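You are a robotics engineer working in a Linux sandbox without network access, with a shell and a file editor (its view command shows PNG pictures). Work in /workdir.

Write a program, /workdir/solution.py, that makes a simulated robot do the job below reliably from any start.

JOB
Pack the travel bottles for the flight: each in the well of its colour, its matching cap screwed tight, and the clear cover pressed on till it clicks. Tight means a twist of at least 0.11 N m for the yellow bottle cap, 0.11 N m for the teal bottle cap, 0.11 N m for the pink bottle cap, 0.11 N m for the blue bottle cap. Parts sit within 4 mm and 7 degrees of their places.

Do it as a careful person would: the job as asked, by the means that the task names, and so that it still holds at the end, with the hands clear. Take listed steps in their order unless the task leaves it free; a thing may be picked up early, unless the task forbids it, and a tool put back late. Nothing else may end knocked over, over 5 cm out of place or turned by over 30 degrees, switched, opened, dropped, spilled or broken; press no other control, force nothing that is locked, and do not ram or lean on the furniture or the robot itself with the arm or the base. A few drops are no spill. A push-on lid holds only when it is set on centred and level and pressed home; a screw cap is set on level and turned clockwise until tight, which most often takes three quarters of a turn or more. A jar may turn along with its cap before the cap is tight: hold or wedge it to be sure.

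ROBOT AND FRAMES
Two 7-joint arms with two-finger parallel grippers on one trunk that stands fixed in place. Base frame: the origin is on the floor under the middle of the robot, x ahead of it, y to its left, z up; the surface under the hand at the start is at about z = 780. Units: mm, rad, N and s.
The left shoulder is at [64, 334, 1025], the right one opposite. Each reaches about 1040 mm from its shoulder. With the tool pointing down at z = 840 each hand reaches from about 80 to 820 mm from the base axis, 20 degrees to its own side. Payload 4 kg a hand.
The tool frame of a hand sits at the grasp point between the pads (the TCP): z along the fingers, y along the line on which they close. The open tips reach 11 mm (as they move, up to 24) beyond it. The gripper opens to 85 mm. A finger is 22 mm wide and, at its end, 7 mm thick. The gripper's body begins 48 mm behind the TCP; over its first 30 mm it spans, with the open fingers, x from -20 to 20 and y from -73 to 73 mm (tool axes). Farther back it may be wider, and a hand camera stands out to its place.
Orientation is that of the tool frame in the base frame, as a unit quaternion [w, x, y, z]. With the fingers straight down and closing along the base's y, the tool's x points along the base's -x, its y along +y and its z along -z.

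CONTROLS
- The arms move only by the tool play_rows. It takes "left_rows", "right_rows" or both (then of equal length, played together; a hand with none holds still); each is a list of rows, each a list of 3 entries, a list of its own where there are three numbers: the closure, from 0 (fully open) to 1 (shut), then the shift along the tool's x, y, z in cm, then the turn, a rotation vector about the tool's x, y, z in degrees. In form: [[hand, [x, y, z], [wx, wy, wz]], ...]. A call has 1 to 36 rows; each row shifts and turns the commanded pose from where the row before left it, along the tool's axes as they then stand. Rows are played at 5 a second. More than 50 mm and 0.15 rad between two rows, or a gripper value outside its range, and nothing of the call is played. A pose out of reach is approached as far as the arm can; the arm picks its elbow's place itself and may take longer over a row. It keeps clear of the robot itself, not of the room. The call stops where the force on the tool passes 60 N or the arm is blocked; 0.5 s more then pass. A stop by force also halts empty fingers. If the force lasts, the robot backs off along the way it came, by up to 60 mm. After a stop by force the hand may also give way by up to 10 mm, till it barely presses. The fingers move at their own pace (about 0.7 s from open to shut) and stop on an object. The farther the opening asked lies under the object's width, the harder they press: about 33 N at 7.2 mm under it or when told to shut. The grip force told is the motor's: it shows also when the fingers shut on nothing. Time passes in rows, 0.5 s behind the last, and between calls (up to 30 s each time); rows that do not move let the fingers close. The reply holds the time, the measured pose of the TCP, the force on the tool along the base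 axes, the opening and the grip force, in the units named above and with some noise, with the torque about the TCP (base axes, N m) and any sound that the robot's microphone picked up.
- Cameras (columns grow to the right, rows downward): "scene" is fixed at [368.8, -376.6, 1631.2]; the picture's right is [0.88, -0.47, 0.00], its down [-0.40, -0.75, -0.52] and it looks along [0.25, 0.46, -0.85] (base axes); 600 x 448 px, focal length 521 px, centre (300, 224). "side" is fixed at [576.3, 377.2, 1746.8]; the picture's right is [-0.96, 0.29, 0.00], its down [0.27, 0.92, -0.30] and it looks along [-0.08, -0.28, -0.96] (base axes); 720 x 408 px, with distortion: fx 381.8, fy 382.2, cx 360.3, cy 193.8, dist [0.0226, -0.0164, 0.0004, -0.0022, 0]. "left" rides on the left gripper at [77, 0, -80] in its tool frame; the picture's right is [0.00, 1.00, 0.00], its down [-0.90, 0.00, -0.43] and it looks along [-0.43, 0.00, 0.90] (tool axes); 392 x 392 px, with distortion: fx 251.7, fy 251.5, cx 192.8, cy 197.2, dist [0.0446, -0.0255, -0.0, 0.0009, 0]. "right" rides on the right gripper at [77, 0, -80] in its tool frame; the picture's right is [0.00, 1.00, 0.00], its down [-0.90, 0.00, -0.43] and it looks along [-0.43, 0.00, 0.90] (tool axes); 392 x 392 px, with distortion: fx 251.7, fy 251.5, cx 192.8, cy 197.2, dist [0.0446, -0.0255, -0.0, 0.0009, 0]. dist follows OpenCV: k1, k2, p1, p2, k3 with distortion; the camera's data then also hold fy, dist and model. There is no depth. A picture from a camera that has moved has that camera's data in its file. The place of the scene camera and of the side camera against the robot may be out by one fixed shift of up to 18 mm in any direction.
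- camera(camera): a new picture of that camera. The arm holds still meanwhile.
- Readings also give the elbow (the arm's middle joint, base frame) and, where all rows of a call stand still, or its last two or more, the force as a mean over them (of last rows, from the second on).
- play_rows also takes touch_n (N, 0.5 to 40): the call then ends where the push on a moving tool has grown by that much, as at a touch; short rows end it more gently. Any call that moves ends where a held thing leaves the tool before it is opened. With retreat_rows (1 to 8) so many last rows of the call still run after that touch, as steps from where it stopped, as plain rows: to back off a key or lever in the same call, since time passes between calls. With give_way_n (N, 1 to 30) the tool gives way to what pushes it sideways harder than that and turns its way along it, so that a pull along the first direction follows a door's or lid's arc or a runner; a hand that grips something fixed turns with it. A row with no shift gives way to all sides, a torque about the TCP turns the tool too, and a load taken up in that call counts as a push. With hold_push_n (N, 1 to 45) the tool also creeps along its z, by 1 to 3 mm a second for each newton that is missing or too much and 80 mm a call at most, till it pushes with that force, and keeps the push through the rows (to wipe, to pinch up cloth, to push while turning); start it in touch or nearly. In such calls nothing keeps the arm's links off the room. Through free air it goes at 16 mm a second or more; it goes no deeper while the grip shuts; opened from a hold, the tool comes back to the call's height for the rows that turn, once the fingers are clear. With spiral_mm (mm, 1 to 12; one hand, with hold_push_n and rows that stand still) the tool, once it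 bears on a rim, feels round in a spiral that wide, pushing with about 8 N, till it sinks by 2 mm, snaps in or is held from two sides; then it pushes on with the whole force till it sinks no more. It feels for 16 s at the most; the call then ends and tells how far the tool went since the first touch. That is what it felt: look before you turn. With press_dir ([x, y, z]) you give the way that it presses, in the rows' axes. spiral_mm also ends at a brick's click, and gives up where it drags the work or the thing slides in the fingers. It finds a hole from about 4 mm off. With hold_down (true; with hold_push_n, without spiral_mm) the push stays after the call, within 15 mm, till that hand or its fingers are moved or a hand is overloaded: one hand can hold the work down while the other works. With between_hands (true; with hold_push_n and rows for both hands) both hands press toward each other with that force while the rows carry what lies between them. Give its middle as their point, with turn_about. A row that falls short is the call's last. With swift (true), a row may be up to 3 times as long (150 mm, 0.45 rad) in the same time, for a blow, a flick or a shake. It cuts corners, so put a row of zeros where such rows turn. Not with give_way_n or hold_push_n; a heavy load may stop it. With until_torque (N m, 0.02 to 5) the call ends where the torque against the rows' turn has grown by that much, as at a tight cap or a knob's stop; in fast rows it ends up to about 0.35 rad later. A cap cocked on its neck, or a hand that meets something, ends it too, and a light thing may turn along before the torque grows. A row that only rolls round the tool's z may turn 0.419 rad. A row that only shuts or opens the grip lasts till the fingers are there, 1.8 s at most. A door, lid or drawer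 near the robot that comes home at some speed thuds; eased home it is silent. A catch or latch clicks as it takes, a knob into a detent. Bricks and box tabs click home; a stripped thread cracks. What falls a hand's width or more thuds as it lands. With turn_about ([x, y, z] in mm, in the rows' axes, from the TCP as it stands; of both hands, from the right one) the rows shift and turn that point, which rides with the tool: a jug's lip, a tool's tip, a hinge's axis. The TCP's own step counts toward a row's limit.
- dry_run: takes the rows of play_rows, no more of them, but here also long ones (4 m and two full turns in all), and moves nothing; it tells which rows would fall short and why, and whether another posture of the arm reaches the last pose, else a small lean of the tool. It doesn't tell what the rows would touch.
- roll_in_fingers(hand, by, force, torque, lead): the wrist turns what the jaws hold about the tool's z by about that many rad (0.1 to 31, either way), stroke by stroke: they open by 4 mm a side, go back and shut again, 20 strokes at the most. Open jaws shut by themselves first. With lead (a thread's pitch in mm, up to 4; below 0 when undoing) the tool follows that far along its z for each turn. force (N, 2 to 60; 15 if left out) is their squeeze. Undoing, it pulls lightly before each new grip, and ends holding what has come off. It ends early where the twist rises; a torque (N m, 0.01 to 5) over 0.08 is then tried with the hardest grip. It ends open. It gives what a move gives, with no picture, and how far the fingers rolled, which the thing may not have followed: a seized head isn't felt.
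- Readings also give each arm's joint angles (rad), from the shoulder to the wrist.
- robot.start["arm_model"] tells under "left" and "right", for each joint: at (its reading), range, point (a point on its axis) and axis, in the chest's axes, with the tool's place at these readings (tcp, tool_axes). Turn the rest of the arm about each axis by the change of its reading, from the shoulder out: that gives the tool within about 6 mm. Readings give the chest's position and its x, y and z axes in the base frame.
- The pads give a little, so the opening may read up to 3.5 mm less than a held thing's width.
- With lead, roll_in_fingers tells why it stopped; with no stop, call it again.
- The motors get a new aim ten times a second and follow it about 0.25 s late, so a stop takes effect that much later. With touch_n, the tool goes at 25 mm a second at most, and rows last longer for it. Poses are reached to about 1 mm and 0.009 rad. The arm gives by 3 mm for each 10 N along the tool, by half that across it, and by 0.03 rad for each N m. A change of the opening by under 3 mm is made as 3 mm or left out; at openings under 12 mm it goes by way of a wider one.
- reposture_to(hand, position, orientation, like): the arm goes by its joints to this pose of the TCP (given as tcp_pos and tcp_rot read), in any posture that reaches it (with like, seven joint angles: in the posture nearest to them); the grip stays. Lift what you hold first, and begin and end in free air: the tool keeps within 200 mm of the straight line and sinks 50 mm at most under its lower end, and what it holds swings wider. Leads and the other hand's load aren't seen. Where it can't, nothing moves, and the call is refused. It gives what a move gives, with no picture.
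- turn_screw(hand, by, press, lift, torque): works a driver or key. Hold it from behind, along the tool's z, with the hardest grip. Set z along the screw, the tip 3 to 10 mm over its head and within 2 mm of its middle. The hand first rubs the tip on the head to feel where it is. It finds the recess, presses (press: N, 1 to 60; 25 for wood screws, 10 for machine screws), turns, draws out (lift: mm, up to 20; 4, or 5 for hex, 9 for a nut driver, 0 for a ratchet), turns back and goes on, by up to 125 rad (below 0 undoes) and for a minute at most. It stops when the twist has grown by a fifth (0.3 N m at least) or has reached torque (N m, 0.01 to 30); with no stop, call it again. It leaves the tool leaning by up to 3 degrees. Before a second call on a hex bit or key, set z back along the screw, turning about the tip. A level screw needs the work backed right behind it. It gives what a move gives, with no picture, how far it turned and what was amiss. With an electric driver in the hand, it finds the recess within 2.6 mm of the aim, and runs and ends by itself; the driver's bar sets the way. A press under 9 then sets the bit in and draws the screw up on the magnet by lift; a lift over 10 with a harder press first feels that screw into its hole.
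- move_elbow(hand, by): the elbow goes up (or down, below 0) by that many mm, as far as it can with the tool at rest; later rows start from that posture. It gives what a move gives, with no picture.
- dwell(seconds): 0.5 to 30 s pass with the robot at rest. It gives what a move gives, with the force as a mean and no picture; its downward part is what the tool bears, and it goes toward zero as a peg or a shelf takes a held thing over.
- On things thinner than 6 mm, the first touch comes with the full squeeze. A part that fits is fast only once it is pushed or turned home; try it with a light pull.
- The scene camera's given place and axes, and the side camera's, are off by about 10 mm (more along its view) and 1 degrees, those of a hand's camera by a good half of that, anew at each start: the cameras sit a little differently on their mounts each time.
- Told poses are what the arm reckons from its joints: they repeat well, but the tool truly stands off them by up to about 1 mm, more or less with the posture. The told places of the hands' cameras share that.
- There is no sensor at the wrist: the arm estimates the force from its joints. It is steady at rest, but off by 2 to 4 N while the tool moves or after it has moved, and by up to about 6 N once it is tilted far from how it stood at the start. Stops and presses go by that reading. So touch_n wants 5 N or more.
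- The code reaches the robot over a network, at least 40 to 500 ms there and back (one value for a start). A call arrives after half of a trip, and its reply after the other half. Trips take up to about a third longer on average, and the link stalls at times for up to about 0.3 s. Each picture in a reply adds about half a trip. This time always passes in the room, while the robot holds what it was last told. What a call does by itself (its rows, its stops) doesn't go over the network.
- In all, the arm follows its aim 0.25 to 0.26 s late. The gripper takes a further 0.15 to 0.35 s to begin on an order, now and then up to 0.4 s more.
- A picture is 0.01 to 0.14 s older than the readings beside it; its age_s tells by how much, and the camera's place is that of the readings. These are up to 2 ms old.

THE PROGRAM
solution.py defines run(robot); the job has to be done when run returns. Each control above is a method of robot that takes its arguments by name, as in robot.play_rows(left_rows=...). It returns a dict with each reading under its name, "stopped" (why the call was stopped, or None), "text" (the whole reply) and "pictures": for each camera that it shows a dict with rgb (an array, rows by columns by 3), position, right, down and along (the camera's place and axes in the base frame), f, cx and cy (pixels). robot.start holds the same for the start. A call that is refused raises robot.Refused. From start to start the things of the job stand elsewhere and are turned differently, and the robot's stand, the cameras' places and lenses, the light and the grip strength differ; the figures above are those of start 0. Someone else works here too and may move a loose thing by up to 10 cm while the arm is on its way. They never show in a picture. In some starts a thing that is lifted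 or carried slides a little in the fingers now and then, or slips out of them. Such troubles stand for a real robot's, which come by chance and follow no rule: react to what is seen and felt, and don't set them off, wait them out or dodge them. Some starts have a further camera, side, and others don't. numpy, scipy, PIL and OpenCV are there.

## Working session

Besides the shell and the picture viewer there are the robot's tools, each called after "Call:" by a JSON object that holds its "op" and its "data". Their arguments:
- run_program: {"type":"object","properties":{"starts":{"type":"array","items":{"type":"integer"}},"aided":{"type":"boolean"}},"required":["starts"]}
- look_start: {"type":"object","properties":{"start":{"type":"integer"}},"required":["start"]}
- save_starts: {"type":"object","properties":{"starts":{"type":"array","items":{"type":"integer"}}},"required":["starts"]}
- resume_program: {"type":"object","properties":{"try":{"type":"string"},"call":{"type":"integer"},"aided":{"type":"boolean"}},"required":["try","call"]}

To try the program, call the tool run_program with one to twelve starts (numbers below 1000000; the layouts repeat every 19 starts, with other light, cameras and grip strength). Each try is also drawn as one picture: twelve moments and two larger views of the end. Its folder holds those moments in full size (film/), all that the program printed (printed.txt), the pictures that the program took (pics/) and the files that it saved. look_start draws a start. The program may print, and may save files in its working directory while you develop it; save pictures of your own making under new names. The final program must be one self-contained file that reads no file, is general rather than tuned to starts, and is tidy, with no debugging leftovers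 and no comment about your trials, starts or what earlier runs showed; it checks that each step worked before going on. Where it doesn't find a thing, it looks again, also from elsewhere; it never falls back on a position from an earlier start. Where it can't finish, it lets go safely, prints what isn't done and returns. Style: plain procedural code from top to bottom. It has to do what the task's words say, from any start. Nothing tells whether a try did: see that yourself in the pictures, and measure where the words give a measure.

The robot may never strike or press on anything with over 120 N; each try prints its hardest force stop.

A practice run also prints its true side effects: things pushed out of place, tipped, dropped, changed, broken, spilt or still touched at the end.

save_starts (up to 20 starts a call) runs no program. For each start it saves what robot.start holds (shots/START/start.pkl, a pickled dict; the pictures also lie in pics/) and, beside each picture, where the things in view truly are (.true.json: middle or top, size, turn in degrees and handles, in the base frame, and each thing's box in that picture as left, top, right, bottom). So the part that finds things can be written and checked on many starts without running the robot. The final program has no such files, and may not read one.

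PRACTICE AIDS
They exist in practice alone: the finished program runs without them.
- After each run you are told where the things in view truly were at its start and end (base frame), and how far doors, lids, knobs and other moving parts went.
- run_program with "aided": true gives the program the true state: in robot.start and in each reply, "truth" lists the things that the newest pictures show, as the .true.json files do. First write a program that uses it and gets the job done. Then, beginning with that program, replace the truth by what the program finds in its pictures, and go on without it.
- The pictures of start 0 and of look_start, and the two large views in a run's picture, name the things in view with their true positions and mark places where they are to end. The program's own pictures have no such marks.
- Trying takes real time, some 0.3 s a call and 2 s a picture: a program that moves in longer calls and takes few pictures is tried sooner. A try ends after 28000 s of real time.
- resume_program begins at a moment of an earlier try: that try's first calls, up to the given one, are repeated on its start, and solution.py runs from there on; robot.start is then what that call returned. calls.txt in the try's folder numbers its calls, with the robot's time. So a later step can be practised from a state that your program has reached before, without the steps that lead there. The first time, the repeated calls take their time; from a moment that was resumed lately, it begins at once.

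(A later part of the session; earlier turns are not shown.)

Call:
{"op": "run_program", "data": {"starts": [8], "aided": true}}

```text
start 8: the program ran to its end; ended at 236 s after 96 calls; force stops 0; side effects: none; picture: runs/012_start8/film.png
truly, at the start (base frame, mm): bottle caddy middle [645.0, -110.0, 805.0], turned -90.0 degrees; yellow travel bottle middle [705.0, -410.0, 834.0], turned -90.0 degrees; teal travel bottle middle [595.0, -320.0, 834.0], turned -90.0 degrees; pink travel bottle middle [595.0, -410.0, 834.0], turned -90.0 degrees; blue travel bottle middle [705.0, -320.0, 834.0], turned -90.0 degrees; yellow bottle cap middle [575.0, 80.0, 799.0], turned -90.0 degrees; teal bottle cap middle [575.0, 220.0, 799.0], turned -90.0 degrees; pink bottle cap middle [495.0, -134.0, 794.0], turned 8.0 degrees; blue bottle cap middle [525.0, 304.0, 799.0], turned 22.0 degrees; clear caddy cover middle [745.0, 170.0, 852.0], turned -90.0 degrees; grey felt board middle [675.0, -110.0, 784.0], turned -90.0 degrees
truly, at the end (base frame, mm): bottle caddy middle [645.0, -110.0, 805.0], turned -90.0 degrees; yellow travel bottle middle [481.0, -30.0, 825.0], turned -91.0 degrees; teal travel bottle middle [595.0, -320.0, 834.0], turned -90.0 degrees; pink travel bottle middle [595.0, -410.0, 834.0], turned -90.0 degrees; blue travel bottle middle [705.0, -320.0, 834.0], turned -90.0 degrees; yellow bottle cap middle [575.0, 80.0, 799.0], turned -90.0 degrees; teal bottle cap middle [575.0, 220.0, 799.0], turned -90.0 degrees; pink bottle cap middle [495.0, -134.0, 794.0], turned 8.0 degrees; blue bottle cap middle [525.0, 304.0, 799.0], turned 22.0 degrees; clear caddy cover middle [745.0, 170.0, 852.0], turned -90.0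 degrees; grey felt board middle [675.0, -110.0, 784.0], turned -90.0 degrees
truly, parts that move: iron heat dial turns from 0 (shut) to 270 (open) degrees: 0 at the start, 0 to 0 on the way, 0 at the end
, subject)
  File "solution.py", line 946, in persist
    if step(job, subject):
       ~~~~^^^^^^^^^^^^^^
  File "solution.py", line 1035, in logged
    if len(DBG.troubles) >= MAX_TROUBLES: raise KeyboardInterrupt
                                          ^^^^^^^^^^^^^^^^^^^^^^^
KeyboardInterrupt

inside 0 calls 96 pics 30 cpu 20 ['49:the caddy is no longer where it was', '63:the caddy is no longer where it was', '77:the caddy is no longer where it was', '91:the caddy is no longer where it was']
```

```bash
cd /workdir; cat src/a_head.py src/b_vision.py
```

```text
"""Pack the travel bottles: bottles into their wells, caps screwed tight, cover clicked on.

Lengths are mm and angles degrees. A pose is a 4 x 4 matrix in the base frame; the frame of a
thing sits in the middle of its box, z up.
"""
from itertools import product
from types import SimpleNamespace

import cv2
import numpy as np
from numpy.linalg import inv, norm
from scipy.spatial.transform import Rotation


class Trouble(Exception):
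    """A step did not work out."""


# ---------------------------------------------------------------- geometry

def rigid(shift=(0, 0, 0), turn=(0, 0, 0)):
    """Pose from a shift and a rotation vector."""
    pose = np.eye(4)
    pose[:3, :3] = cv2.Rodrigues(np.radians(np.array(turn, float)))[0]
    pose[:3, 3] = shift
    return pose


def posed(place, yaw=0, tip=0):
    """Pose of a thing that is turned by yaw and tipped toward its own x."""
    return rigid(place, (0, 0, yaw)) @ rigid(turn=(0, tip, 0))


def apply(pose, points):
    return np.asarray(points) @ pose[:3, :3].T + pose[:3, 3]


def raised(pose, by):
    return rigid((0, 0, by)) @ pose


def angle_between(a, b):
    return np.degrees(np.arccos(np.clip(np.dot(a, b) / (norm(a) * norm(b)), -1, 1)))


def tilt(pose):
    return angle_between(pose[:3, 2], (0, 0, 1))


def heading(vector):
    return np.degrees(np.arctan2(vector[1], vector[0]))


def rings(*levels, x=0):
    """Corner points of rounded rectangles, each given as (length, width, radius, z)."""
    arc = np.radians(np.add.outer([0, 90, 180, 270], np.linspace(0, 90, 9))).ravel()
    side = np.repeat([[1, 1], [-1, 1], [-1, -1], [1, -1]], 9, axis=0)
    return np.vstack([np.c_[side[:, 0] * (length / 2 - radius) + radius * np.cos(arc) + x,
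                            side[:, 1] * (width / 2 - radius) + radius * np.sin(arc),
                            np.full(len(arc), z)] for length, width, radius, z in levels])


def discs(diameter, *heights):
    return rings(*[(diameter, diameter, diameter / 2, z) for z in heights])


# ---------------------------------------------------------------- the things

WELLS = {'yellow': -84, 'teal': -28, 'pink': 28, 'blue': 84}    # along the caddy's x
SIZE = {'caddy': (244, 70, 32), 'cover': (240, 68, 127), 'bottle': (36, 36, 90), 'cap': (29, 29, 20)}
BOARD_THICKNESS = 9
BOTTLE_BODY = rings((29, 29, 2, -45), (36, 36, 4, -42), (36, 36, 4, 21), (20.5, 20.5, 4, 29.5))
BOTTLE_NECK = np.vstack([discs(16.7, 29.5, 42), discs(15.5, 45)])
CAP_BODY = discs(28.9, -10, 9.7)
CADDY_PLATE = rings((244, 70, 1, -16), (244, 70, 1, -8))
COVER_HANDLE = rings((60, 14, 5, 36.5), (56, 12, 5, 63.5))
SOLIDS = {'bottle': [BOTTLE_BODY, BOTTLE_NECK], 'cap': [CAP_BODY],
          'caddy': [rings((244, 70, 1, -16), (232, 58, 1, 16))],
          'cover': [rings((240, 68, 8, -63.5), (240, 68, 8, 36.5)), COVER_HANDLE]}

# Per colour: its hue in the opponent plane, the hue's relative spread, and the saturations over
# which a pixel comes to count as a pale bottle and as a vivid cap or well.
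SHADES = {'yellow': (80, .11, (.05, .17), (.40, .80)), 'teal': (212, .40, (.03, .18), (.25, .60)),
          'pink': (-12, .40, (.01, .11), (.17, .36)), 'blue': (249, .17, (.11, .23), (.28, .55))}
OPPONENT = np.float32([[1, -1, 0], [1, 1, -2]] / np.sqrt([[2], [6]]))
FELT_TINT = np.float32([-.025, -.09])


def kind_of(name):
    return name.split()[-1]


def colour_of(name):
    return name.split()[0]


def outlines_of(name):
    """Convex parts whose outlines show a thing: (points, map, sign of the step from outside in)."""
    colour, kind = colour_of(name), kind_of(name)
    if kind == 'bottle':
        return [(BOTTLE_BODY, name, 1), (BOTTLE_NECK, name, 1)]
    if kind == 'cap':
        return [(CAP_BODY, name, 1)]
    if kind == 'mouth':
        return [(discs(15.2, 45), 'light', 1), (discs(3.6, 45), 'light', -1)]
    if kind == 'cover':
        return [(rings((240, 68, 7, 33.5), (240, 68, 7, 36)), 'light', 1),
                (rings((240.5, 68.5, 7, -63.5), (240.5, 68.5, 7, -56)), 'light', 1), (COVER_HANDLE, 'light', 1)]
    return [(rings(level, x=x), colour + ' rim', sign) for colour, x in WELLS.items()
            for level, sign in (((48, 48, 7, 16), 1), ((38.4, 38.4, 4, 13.6), -1))]


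def creases_of(name):
    """Edges within a thing's outline. They show or not, as the light falls, and only aid the fit."""
    return {'bottle': outlines_of('mouth'), 'cap': [(discs(28.8, 9.7), 'shade', 0)],
            'caddy': [(CADDY_PLATE, 'light', 1)]}.get(kind_of(name), [])


# ---------------------------------------------------------------- pictures

def ramp(value, zero, one):
    return np.clip((value - zero) / (one - zero), 0, 1)


def colour_cast(pictures):
    """A camera's tint, taken from the commonest greyish colour that it sees: the felt."""
    small = np.vstack([cv2.resize(p['rgb'], (49, 49), interpolation=cv2.INTER_AREA) for p in pictures])
    logs = np.log(small.reshape(-1, 3) + 6.)
    tints, felt = logs @ OPPONENT.T, FELT_TINT
    for spread in (.15, .1, .1, .06, .06, .04, .04):
        weight = np.exp(-.5 * ((tints - felt) ** 2).sum(1) / spread ** 2) * (logs.mean(1) > 3.7) + 1e-9
        felt = weight @ tints / weight.sum()
    return np.float32(felt - FELT_TINT)


def colour_maps(rgb, cast):
    """Maps in which each kind of outline shows as a step of about 1."""
    smooth = cv2.GaussianBlur(np.float32(rgb), (0, 0), .7)
    logs = np.log(smooth + 6) - cast @ OPPONENT
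    tint = logs @ OPPONENT.T
    maps = {'light': 1.5 * logs.min(2), 'shade': 1.5 * logs.max(2), 'tint': tint}
    for colour, (hue, spread, pale, vivid) in SHADES.items():
        along, across = np.float32(rigid(turn=(0, 0, hue))[:2, :2].T)
        saturation = tint @ along
        match = ramp(abs(tint @ across) / (.012 + spread * abs(saturation)), 1.5, .6)
        maps[colour + ' cap'] = match * ramp(saturation, *vivid)
        maps[colour + ' rim'] = match * ramp(saturation, pale[1], vivid[1]) * smooth.max(2) / np.median(smooth)
        tinted = match * ramp(saturation, *pale) * ramp(smooth.max(2), 25, 50) * ramp(smooth[..., 0], 255, 248)
        maps[colour + ' bottle'] = tinted * (1 - maps[colour + ' cap']) + .5 * maps['light']
        maps[colour] = cv2.medianBlur(tinted * (1 - cv2.dilate(maps[colour + ' cap'], None, iterations=2)), 5)
    return maps


def camera_pose(picture):
    pose = rigid(picture['position'])
    pose[:3, :3] = Rotation.from_matrix(np.c_[picture['right'], picture['down'], picture['along']]).as_matrix()
    return pose


def pixels(view, pose, points):
    """Where the points of a thing at this pose show in a view."""
    seen = apply(view['from_base'] @ pose, points)
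    flat = seen[..., :2] / np.maximum(seen[..., 2:], 5)
    r2 = np.minimum((flat ** 2).sum(-1, keepdims=True), 1.5)
    k1, k2, p1, p2 = view.get('dist', np.zeros(5))[:4]
    flat = flat * (1 + k1 * r2 + k2 * r2 ** 2 + 2 * (flat @ [p2, p1])[..., None]) + r2 * [p2, p1]
    return flat * [view['f'], view.get('fy', view['f'])] + [view['cx'], view['cy']]


def point_at(view, pixel, z):
    """The point at height z that shows at a pixel."""
    lens = np.array([[view['f'], 0, view['cx']], [0, view.get('fy', view['f']), view['cy']], [0, 0, 1]])
    flat = cv2.undistortPoints(np.float64([[pixel]]), lens, np.float64(view.get('dist', np.zeros(5))))
    eye = inv(view['from_base'])
    ray = eye[:3, :3] @ np.append(flat, 1)
    return eye[:3, 3] + ray * (z - eye[2, 3]) / min(ray[2], -.05)


def sample(image, at):
    return cv2.remap(image, np.float32(at), None, cv2.INTER_LINEAR, borderMode=cv2.BORDER_REPLICATE)


def silhouette(view, pose, solids, grown=0):
    mask = np.zeros(view['rgb'].shape[:2], np.uint8)
    for solid in solids:
        cv2.fillConvexPoly(mask, cv2.convexHull(np.int32(pixels(view, pose, solid).round())), 1)
    return cv2.dilate(mask, None, iterations=grown)


def behind(view, things):
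    """The view with the given things counted among what hides the sight."""
    masks = [silhouette(view, pose, SOLIDS[kind_of(name)], 3) for name, pose in things.items()]
    return dict(view, hidden=np.max(masks + [view['hidden']], axis=0))


def traces(view, pose, parts, most=200):
    """Per part, samples along its outline: (points, pixels, outward normals, which are in sight)."""
    corners = [np.float32(pixels(view, pose, points)) for points, _, _ in parts]
    for (points, key, _), at in zip(parts, corners):
        seen = apply(view['from_base'] @ pose, points)
        first = cv2.convexHull(np.float32(seen[:, :2] / np.maximum(seen[:, 2:], 5)), returnPoints=False).ravel()
        second = np.roll(first, -1)
        side = at[second] - at[first]
        length = norm(side, axis=1) + 1e-6
        ends = np.cumsum(length)
        stops = np.linspace(0, ends[-1], int(np.clip(ends[-1] / 2.5, 16, most)), endpoint=False)
        k = np.searchsorted(ends, stops + 1e-3).clip(0, len(ends) - 1)
        share = ((ends[k] - stops) / length[k])[:, None]
        on = points[first[k]] * share + points[second[k]] * (1 - share)
        where = pixels(view, pose, on)
        visible = sample(view['hidden'], where[None])[0] == 0
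        if np.ptp(points[:, 2]) == 0:
            visible &= inv(view['from_base'] @ pose)[2, 3] > points[0, 2]
        for (_, other_key, _), other in zip(parts, corners):
            if key == other_key and kind_of(key) == 'bottle' and other is not at:
                hull = cv2.convexHull(other)
                visible &= [cv2.pointPolygonTest(hull, tuple(pixel), True) < -1 for pixel in where]
        yield on, where, (side[:, ::-1] * [1, -1] / length[:, None])[k], visible


def likeness(view, name, pose, shifts=np.zeros((1, 2))):
    """How much of a thing's outline shows (up to 1), for each shift of it in the picture."""
    parts, total, count = outlines_of(name), np.zeros(len(shifts)), 1e-6
    for (_, key, sign), (_, at, out, visible) in zip(parts, traces(view, pose, parts, 44)):
        count += visible.sum() + .25 * sample(view['hidden'], at[None]).sum()
        if visible.any():
            at, out, image = at[visible] + shifts[:, None], 2.5 * out[visible], view['maps'][key]
            total += np.tanh(4 * sign * (sample(image, at - out) - sample(image, at + out))).sum(1)
    return total / count


def edges_near(view, pose, parts, reach):
    """The nearest fitting edge across each outline sample: rows of point, normal, offset, weight."""
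    found, steps = [np.zeros((0, 7))], np.arange(-2 * reach - 1, 2 * reach + 1.1, .5)
    middles = steps[2:-2]
    for (_, key, sign), (on, at, out, visible) in zip(parts, traces(view, pose, parts)):
        across = at[:, None] + steps[:, None] * out[:, None]
        profile, colours = sample(view['maps'][key], across), np.float32(sample(view['rgb'], across))
        fall = profile[:, :-4] - profile[:, 4:]
        fall = np.maximum(sign * fall, 0) if sign else abs(fall)
        best = (fall * np.exp(-.5 * (middles / reach) ** 2)).argmax(1)
        peak = norm(colours[:, :-4] - colours[:, 4:], axis=2) ** 4 * (abs(middles - middles[best, None]) < 2.1) + 1e-6
        offset = (at * out).sum(1) + peak @ middles / peak.sum(1)
        found.append(np.c_[on, out, offset, ramp(fall[np.arange(len(at)), best], .05, .35)][visible])
    return np.vstack(found)


def fit(views, name, poses_for, spread, reach=4, guide=None):
    """Fit a thing's edges. poses_for(x) gives its pose for each view; x is expected within spread."""
    parts, x, stiffness = outlines_of(name) + creases_of(name), np.zeros(len(spread)), np.float64(spread) ** -2
    for reach in np.geomspace(reach, 1.3, 7):
        edges = [edges_near(view, pose, parts, reach) for view, pose in zip(views, guide or poses_for(x))]

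        def misses(x):
            return np.concatenate([(pixels(view, pose, e[:, :3]) * e[:, 3:5]).sum(1) - e[:, 5]
                                   for view, pose, e in zip(views, poses_for(x), edges)])

        miss, trust = misses(x), .5 * np.concatenate([e[:, 6] for e in edges])
        slope = np.array([(misses(x + nudge) - miss) / .01 for nudge in .01 * np.eye(len(x))])
        weight = trust / reach ** 2
        for _ in range(6):
            step = -np.linalg.solve(slope * weight @ slope.T + np.diag(stiffness), slope * weight @ miss + stiffness * x)
            weight = trust / (1 + ((miss + step @ slope) / (.4 * reach)) ** 2)
        x, guide = x + step, None
    return x, 2 * weight.sum() / (len(weight) + 1)


def refined(views, name, pose, spread, frame=None, reach=4):
    """The pose fitted to the views; spread bounds its shift and turn along the axes of frame."""
    frame = rigid(pose[:3, 3]) if frame is None else frame
    local = inv(frame) @ pose

    def poses_for(x):
        return [frame @ rigid(x[:3], x[3:]) @ local] * len(views)

    x, agreement = fit(views, name, poses_for, spread, reach)
    return agreement, poses_for(x)[0]


def slid(view, name, pose, reach):
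    """(likeness, pose) after the best level shift of a thing by up to reach."""
    distance = norm((view['from_base'] @ pose)[:3, 3])
    steps = np.arange(0, min(reach * view['f'] / distance, 60), 2.)
    shifts = np.array(list(product(np.r_[steps, -steps[1:]], repeat=2)))
    scores = likeness(view, name, pose, shifts)
    middle = np.vstack([points for points, _, _ in outlines_of(name)]).mean(0)
    place = apply(pose, middle)
    target = point_at(view, pixels(view, pose, middle) + shifts[scores.argmax()], place[2])
    return scores.max(), rigid(target - place) @ pose


def spots(view, image, size, z, count):
    """Points at height z where an image has its strongest blobs of about this size."""
    sigma = .3 * size * view['f'] / (inv(view['from_base'])[2, 3] - z)
    blobs = (cv2.GaussianBlur(image, (0, 0), sigma) - cv2.GaussianBlur(image, (0, 0), 2.5 * sigma)) * (1 - view['hidden'])
    rows, columns = np.nonzero((blobs == cv2.dilate(blobs, np.ones((15, 15)))) & (blobs > .04))
    return [point_at(view, (columns[k], rows[k]), z) for k in np.argsort(-blobs[rows, columns])[:count]]


def guesses(view, name, level):
    """Ways in which a thing may rest where the view shows its colour: (pose, reach of the search)."""
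    kind, maps = kind_of(name), view['maps']
    if kind == 'caddy':
        return [(posed(at, yaw) @ rigid((-WELLS['pink'], 0, -16)), 24)
                for at in spots(view, maps['pink rim'], 60, level + 32, 3) for yaw in range(0, 360, 4)]
    if kind == 'cover':
        return [(posed(at, yaw) @ rigid((0, 0, -55)), 22)
                for at in spots(view, maps['light'], 30, level + 118, 5) for yaw in range(0, 180, 3)]
    level -= BOARD_THICKNESS / 2
    if kind == 'cap':
        ways = [(0, 0)] + list(product(range(0, 360, 45), (25, 90)))
        return [(posed(at, *way), 8) for at in spots(view, maps[name], 30, level + 12, 3) for way in ways]
    pale = maps[colour_of(name)] * (1 - maps[colour_of(name) + ' cap'])
    return ([(posed(at, yaw), 25) for at in spots(view, pale, 40, level + 50, 4) for yaw in range(0, 90, 15)]
            + [(posed(at, yaw, 90), 40) for at in spots(view, pale, 40, level + 18, 4) for yaw in range(0, 360, 12)])


FREEDOM = {'caddy': (20, 20, 3, .01, .01, 5), 'cover': (20, 20, 3, .5, .5, 5),
           'bottle': (20, 20, 4, 1, 1, 15), 'cap': (20, 20, 4, 8, 8, 8)}


def credit(view, name, pose):
    """Up to 1, as a thing at this pose would be in sight and has its own colour there."""
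    kind, colour, maps = kind_of(name), colour_of(name), view['maps']
    rim = np.vstack([at for _, at, _, _ in traces(view, pose, outlines_of(name))])
    in_sight = ramp(sample(view['hidden'], rim[None]).mean(), .6, .15)
    inside = silhouette(view, pose, SOLIDS[kind]) > view['hidden']
    if colour not in WELLS or not inside.any():
        return in_sight
    if kind == 'cap':
        return in_sight * ramp(maps[name][inside].mean(), .2, .5)
    around = silhouette(view, pose, SOLIDS[kind], 8) > silhouette(view, pose, SOLIDS[kind], 2)
    own = maps[colour][inside].mean()
    rival = max([maps[other][inside].mean() for other in WELLS if other != colour])
    brighter = ramp(maps['light'][inside] - np.median(maps['light'][around]), 0, .4)
    filled = np.maximum(maps[colour][inside], brighter).mean() - maps[colour][around].mean() / 2
    return in_sight * ramp(own - rival, 0, .1) * ramp(filled, .3, .7)


def best_pose(view, name, candidates):
    """(score, pose) of the best of several guesses, each slid and the best few fitted."""
    results = [(0, None)]
    ranked = sorted((slid(view, name, *guess) for guess in candidates), key=lambda result: -result[0])
    for pose in [pose for score, pose in ranked[:40] if score > .3 and credit(view, name, pose) > .3][:3]:
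        agreement, pose = refined([view], name, pose, FREEDOM[kind_of(name)])
        results.append((credit(view, name, pose) * (agreement + likeness(view, name, pose)[0]) / 2, pose))
    return max(results, key=lambda result: result[0])
```

```bash
cd /workdir; cat src/c_motion.py
```

```text
# ---------------------------------------------------------------- the arms

SIDES = {'left': 1, 'right': -1}
UPPER_ARM, FOREARM, WRIST_TO_TCP = 421, 314, 309.5
REACH = np.array([265, 722])            # of the wrist from the shoulder
HAND_CAMERA = np.array([77, 0, -80])    # in the tool frame
POINTING_DOWN = rigid(turn=(180, 0, 0))
FULLY_OPEN = 85


def tool_pose(place, yaw=0, lean=0):
    """Tool pointing down, its camera toward yaw, its tip leaning that way by lean."""
    return posed(place, yaw, -lean) @ POINTING_DOWN


def order(job, control, **arguments):
    """Call one of the robot's controls and keep its readings."""
    try:
        reply = getattr(job.robot, control)(**arguments)
    except job.robot.Refused as refusal:
        raise Trouble(f'{control} was refused: {refusal}')
    job.readings.update(reply)
    return reply


def tool(job):
    pose = rigid(job.readings[job.hand + '_tcp_pos'])
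    pose[:3, :3] = Rotation.from_quat(np.roll(job.readings[job.hand + '_tcp_rot'], -1)).as_matrix()
    return pose


def shoulder(job, hand):
    return np.add(job.readings['chest position'], (60, 330 * SIDES[hand], 0))


def nearest_hand(job, place):
    return min(SIDES, key=lambda hand: norm(shoulder(job, hand) - place) - 60 * (hand == job.hand))


def wrist(job, hand, pose):
    """The wrist as seen from the shoulder."""
    return apply(pose, (0, 0, -WRIST_TO_TCP)) - shoulder(job, hand)


def in_reach(job, hand, pose):
    return REACH[0] < norm(wrist(job, hand, pose)) < REACH[1]


def leaned_into_reach(job, pose):
    """The pose, with the tool leaned about its TCP as little as its reach takes."""
    away = pose[:3, 3] - shoulder(job, job.hand)
    cosines = (away @ away + WRIST_TO_TCP ** 2 - REACH ** 2) / (2 * norm(away) * WRIST_TO_TCP)
    angle = angle_between(pose[:3, 2], away)
    excess = angle - np.clip(angle, *np.degrees(np.arccos(cosines.clip(-1, 1))))
    axis = np.cross(pose[:3, 2], away) @ pose[:3, :3]
    return pose @ rigid(turn=excess * axis / norm(axis))


def coordinates(job, hand, pose):
    """Place and yaw, pitch and roll of a tool pose, the yaw on the wrist's side of its end stop."""
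    yaw, pitch, roll = Rotation.from_matrix((pose @ POINTING_DOWN)[:3, :3]).as_euler('ZYX', degrees=True)
    ahead = heading(wrist(job, hand, pose))
    return np.r_[pose[:3, 3], ahead + (yaw - ahead + 180) % 360 - 180, pitch, roll]


def way(job, start, end, step=42, turn=7.5):
    """Reachable tool poses from start on to end, each at most a row from the one before."""
    first, last = coordinates(job, job.hand, start), coordinates(job, job.hand, end)
    fewest = int(max(norm((last - first)[:3]) / step, norm((last - first)[3:]) / turn)) + 1
    for count in range(fewest, 4 * fewest + 4):
        poses = [leaned_into_reach(job, posed(at[:3], at[3], at[4]) @ rigid(turn=(180 + at[5], 0, 0)))
                 for at in np.linspace(first, last, count + 1)[1:]]
        if all(norm(row(a, b, 0)[2]) < turn + .5 for a, b in zip([start] + poses, poses)):
            break
    return poses


def row(start, end, width):
    change = inv(start) @ end
    return [1 - width / FULLY_OPEN, (change[:3, 3] / 10).tolist(),
            Rotation.from_matrix(change[:3, :3]).as_rotvec(degrees=True).tolist()]


def move(job, *stops, width=None, rest=0, step=42, **watch):
    """Take the working hand through these poses. A stop that was not watched for is trouble."""
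    job.width[job.hand] = width or job.width[job.hand]
    poses = [tool(job)]
    for start, end in zip(poses + list(stops), stops):
        poses += way(job, start, end, step)
    poses += poses[-1:] * rest
    rows = [row(a, b, job.width[job.hand]) for a, b in zip(poses, poses[1:])]
    for first in range(0, len(rows), 36):
        reply = order(job, 'play_rows', **{job.hand + '_rows': rows[first:first + 36]}, **watch)
        if reply['stopped'] and not (watch and 'asked' in reply['stopped']):
            raise Trouble(reply['stopped'])
        if reply['stopped']:
            break
    return reply


def hand_balls(width):
    """The gripper with its camera and wrist as balls in the tool frame: rows of x, y, z, radius."""
    finger = [(x, width / 2 + 5, z, 7) for x in (-5, 5) for z in (12, 0, -12)]
    finger += [(0, width / 2 + 8, -30, 14), (0, width / 8 + 41, -62, 22)]
    body = [(0, 0, -95, 42), (0, 0, -140, 45), (0, 0, -190, 50), (0, 0, -250, 55), (80, 0, -92, 30), (55, 0, -115, 25)]
    return np.vstack([finger, np.multiply(finger, (1, -1, 1, 1)), body])


def clearance(job, pose, balls, apart_from):
    """The least gap between balls that ride on a pose and the known things."""
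    centres, gaps = apply(pose, balls[:, :3]), [np.inf]
    for name, at in job.things.items():
        if name != apart_from:
            local = (centres - at[:3, 3]) @ at[:3, :3]
            gaps += [(norm(local - local.clip(solid.min(0), solid.max(0)), axis=1) - balls[:, 3]).min()
                     for solid in SOLIDS[kind_of(name)]]
    return min(gaps)


def travel(job, goal, width=None):
    """Go up, across and down to a pose; with a load, no higher than it takes to clear everything."""
    start, balls = tool(job), hand_balls(width or job.width[job.hand])
    lowest = max(start[2, 3], goal[2, 3], job.level + (0 if job.load else 160))
    if job.load:
        box = list(product(*[np.linspace(-size / 2, size / 2, size // 25 + 2) for size in SIZE[kind_of(job.load)]]))
        balls = np.vstack([balls, np.c_[apply(job.grip, box), np.zeros(len(box))]])
    for height in np.arange(lowest, max(lowest, job.level + 280) + 1, 10):
        over = [raised(pose, height - pose[2, 3]) for pose in (start, goal)]
        if all(clearance(job, pose, balls, job.load) > 14 for pose in way(job, *over, step=20)):
            break
    move(job, *over, goal, width=width, rest=1)


def parking(job, hand):
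    return tool_pose(shoulder(job, hand) + (340, 150 * SIDES[hand], 75), 0, 15)


def reposture(job, pose):
    """Go to a pose by the joints, into the posture with the elbow up and the wrist in mid range."""
    order(job, 'reposture_to', hand=job.hand, position=pose[:3, 3].tolist(), like=[0, 0, 0, 1.7, 0, 1, 0],
          orientation=np.roll(Rotation.from_matrix(pose[:3, :3]).as_quat(), 1).tolist())


def use(job, hand):
    """Make this the working hand; the other one waits at its side."""
    twisted = job.readings[job.hand + '_joint angles'][5] < 0 or abs(job.readings[job.hand + '_joint angles'][4]) > 2
    if hand != job.hand or twisted:
        travel(job, parking(job, job.hand), FULLY_OPEN)
    if twisted:
        reposture(job, parking(job, job.hand))
    job.hand = hand


# ---------------------------------------------------------------- looking

SEEN = .5   # the score from which a thing counts as found


def look(job):
    """A view from the working hand: its picture, maps and camera, and what its fingers hide."""
    picture = order(job, 'camera', camera=job.hand)['pictures'][job.hand]
    if job.hand not in job.cast:
        job.cast[job.hand] = colour_cast([picture, job.robot.start['pictures'].get(job.hand, picture)])
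    view = mounted(job, dict(picture, hand=job.hand, maps=colour_maps(picture['rgb'], job.cast[job.hand])))
    half, back = job.readings[job.hand + '_opening'] / 2, 9 if job.load else -11
    fingers = [np.array(list(product((back, front), (side * half, side * (half + thick)), along)))
               for side in (-1, 1)
               for front, thick, along in ((11, 12, (-18, 21 - half ** 2 / 180)), (14, 40, (-50, -16)))]
    border = np.pad(np.zeros(np.subtract(picture['rgb'].shape[:2], 6), np.uint8), 3, constant_values=1)
    return dict(view, hidden=silhouette(view, tool(job), fingers, 3) | border)


def mounted(job, view):
    return dict(view, from_base=inv(camera_pose(view) @ job.mount[view['hand']]))


def look_at(job, point, distance, yaw=0, lean=17):
    """Look at a point, which shows just clear of the fingers; the default lean looks straight down."""
    travel(job, tool_pose(point, yaw, lean) @ rigid(-HAND_CAMERA - distance * np.array([-.29, 0, .957])), FULLY_OPEN)
    return look(job)


def locate(job, view, name, candidates):
    """Note where the view shows a thing, if it does."""
    score, pose = best_pose(view, name, candidates)
    if score > SEEN:
        job.things[name] = pose
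    return score > SEEN


def survey(job):
    """Look over the whole table."""
    job.overview = []
    for hand in sorted(SIDES, key=lambda hand: hand != job.hand):
        use(job, hand)
        for x, y in (680, 70), (470, 70), (470, 340), (680, 320):
            job.overview.append(look_at(job, (x + job.aside, (y + job.aside) * SIDES[hand], job.level), 410))
    job.aside = 60 - job.aside


def search_overview(job, name):
    """Note where the last survey shows a thing best, if it does."""
    views = [mounted(job, view) for view in job.overview]
    score, pose = max((best_pose(view, name, guesses(view, name, job.level)) for view in views),
                      key=lambda result: result[0])
    if score > SEEN:
        job.things[name] = pose
    return score > SEEN


def calibrate(job, hand):
    """Find how the hand's camera sits on its mount, from views of the caddy from several sides."""
    use(job, hand)
    views, sightings, side = [], [], SIDES[hand]
    for distance, yaw, lean in (330, 0, 17), (250, -75 * side, 15), (250, 50 * side, 5), (270, 0, 45), (240, 0, 5):
        views.append(look_at(job, job.things['caddy'][:3, 3], distance, yaw, lean))
        rough = slid(views[-1], 'caddy', job.things['caddy'], 45)[1]
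        sightings.append(refined(views[-1:], 'caddy', rough, (20, 20, 20, 1, 1, 5), reach=6)[1])

    def mount(x):
        return job.mount[hand] @ rigid(x[:3], x[3:6])

    def caddy(x):
        return job.things['caddy'] @ posed(x[6:9], x[9])

    def apparent(x):
        return [inv(view['from_base']) @ inv(camera_pose(view) @ mount(x)) @ caddy(x) for view in views]

    x, _ = fit(views, 'caddy', apparent, (10, 10, 15, 1, 1, 1, 30, 30, 30, 5), guide=sightings)
    if min(likeness(view, 'caddy', pose)[0] for view, pose in zip(views, apparent(x))) < .65:
        find(job, 'caddy')
        raise Trouble(f'the views of the {hand} camera disagree')
    job.mount[hand], job.things['caddy'] = mount(x), caddy(x)
    job.level = job.things['caddy'][2, 3] - SIZE['caddy'][2] / 2
    return True


def home(job, name):
    """Where a thing belongs; a cap as it lies on the neck before it is turned."""
    rise = {'bottle': 37, 'cap': 81.5, 'cover': 55.5}[kind_of(name)]
    return job.things['caddy'] @ rigid((WELLS.get(colour_of(name), 0), 0, rise))


def is_home(job, name):
    off = inv(home(job, name)) @ job.things[name]
    return norm(off[:2, 3]) < 4.5 and -9 < off[2, 3] < 4 and tilt(off) < 7


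def sighted(job, name, place):
    """The view down on a place, if it shows the thing."""
    use(job, nearest_hand(job, place))
    view = look_at(job, (place[0], place[1], job.level), 340 if name == 'cover' else 275)
    seats = [colour + ' bottle' for colour in WELLS] if kind_of(name) == 'bottle' else [name] * (name != 'caddy')
    candidates = [(job.things[name], 15)] + [(home(job, seat), 6) for seat in seats]
    return view if locate(job, view, name, candidates + guesses(view, name, job.level)) else None


def find(job, name):
    """Get a fresh pose of a thing: from over its last place, else from around, else by a survey."""
    last = job.things[name][:3, 3]
    view = sighted(job, name, last)
    if not view or norm(job.things[name][:2, 3] - last[:2]) > 30:
        around = (-100, 0, 0), (0, 120, 0), (0, -120, 0), (70, 0, 0)
        if not view and not any(sighted(job, name, last + aside) for aside in around):
            survey(job)
            search_overview(job, name)
        view = sighted(job, name, job.things[name][:3, 3])
    if not view:
        raise Trouble(f'the {name} is not to be seen')
    if kind_of(name) == 'cap':
        measure_tilt(job, name, view)


def measure_tilt(job, name, view):
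    """One view leaves a cap's tilt in doubt: fit it to a second one from the side as well."""
    place = job.things[name][:3, 3]
    travel(job, rigid((-20, 110 * SIDES[job.hand], 0)) @ tool(job))
    views = [view, look(job)]
    fits = [refined(views, name, posed(place, *way), (20, 20, 10, 12, 12, 12), reach=5)
            for way in [(0, 0)] + list(product(range(0, 360, 90), [25])) + list(product(range(0, 180, 30), [90]))]
    job.things[name] = max(fits, key=lambda result: result[0])[1]
```

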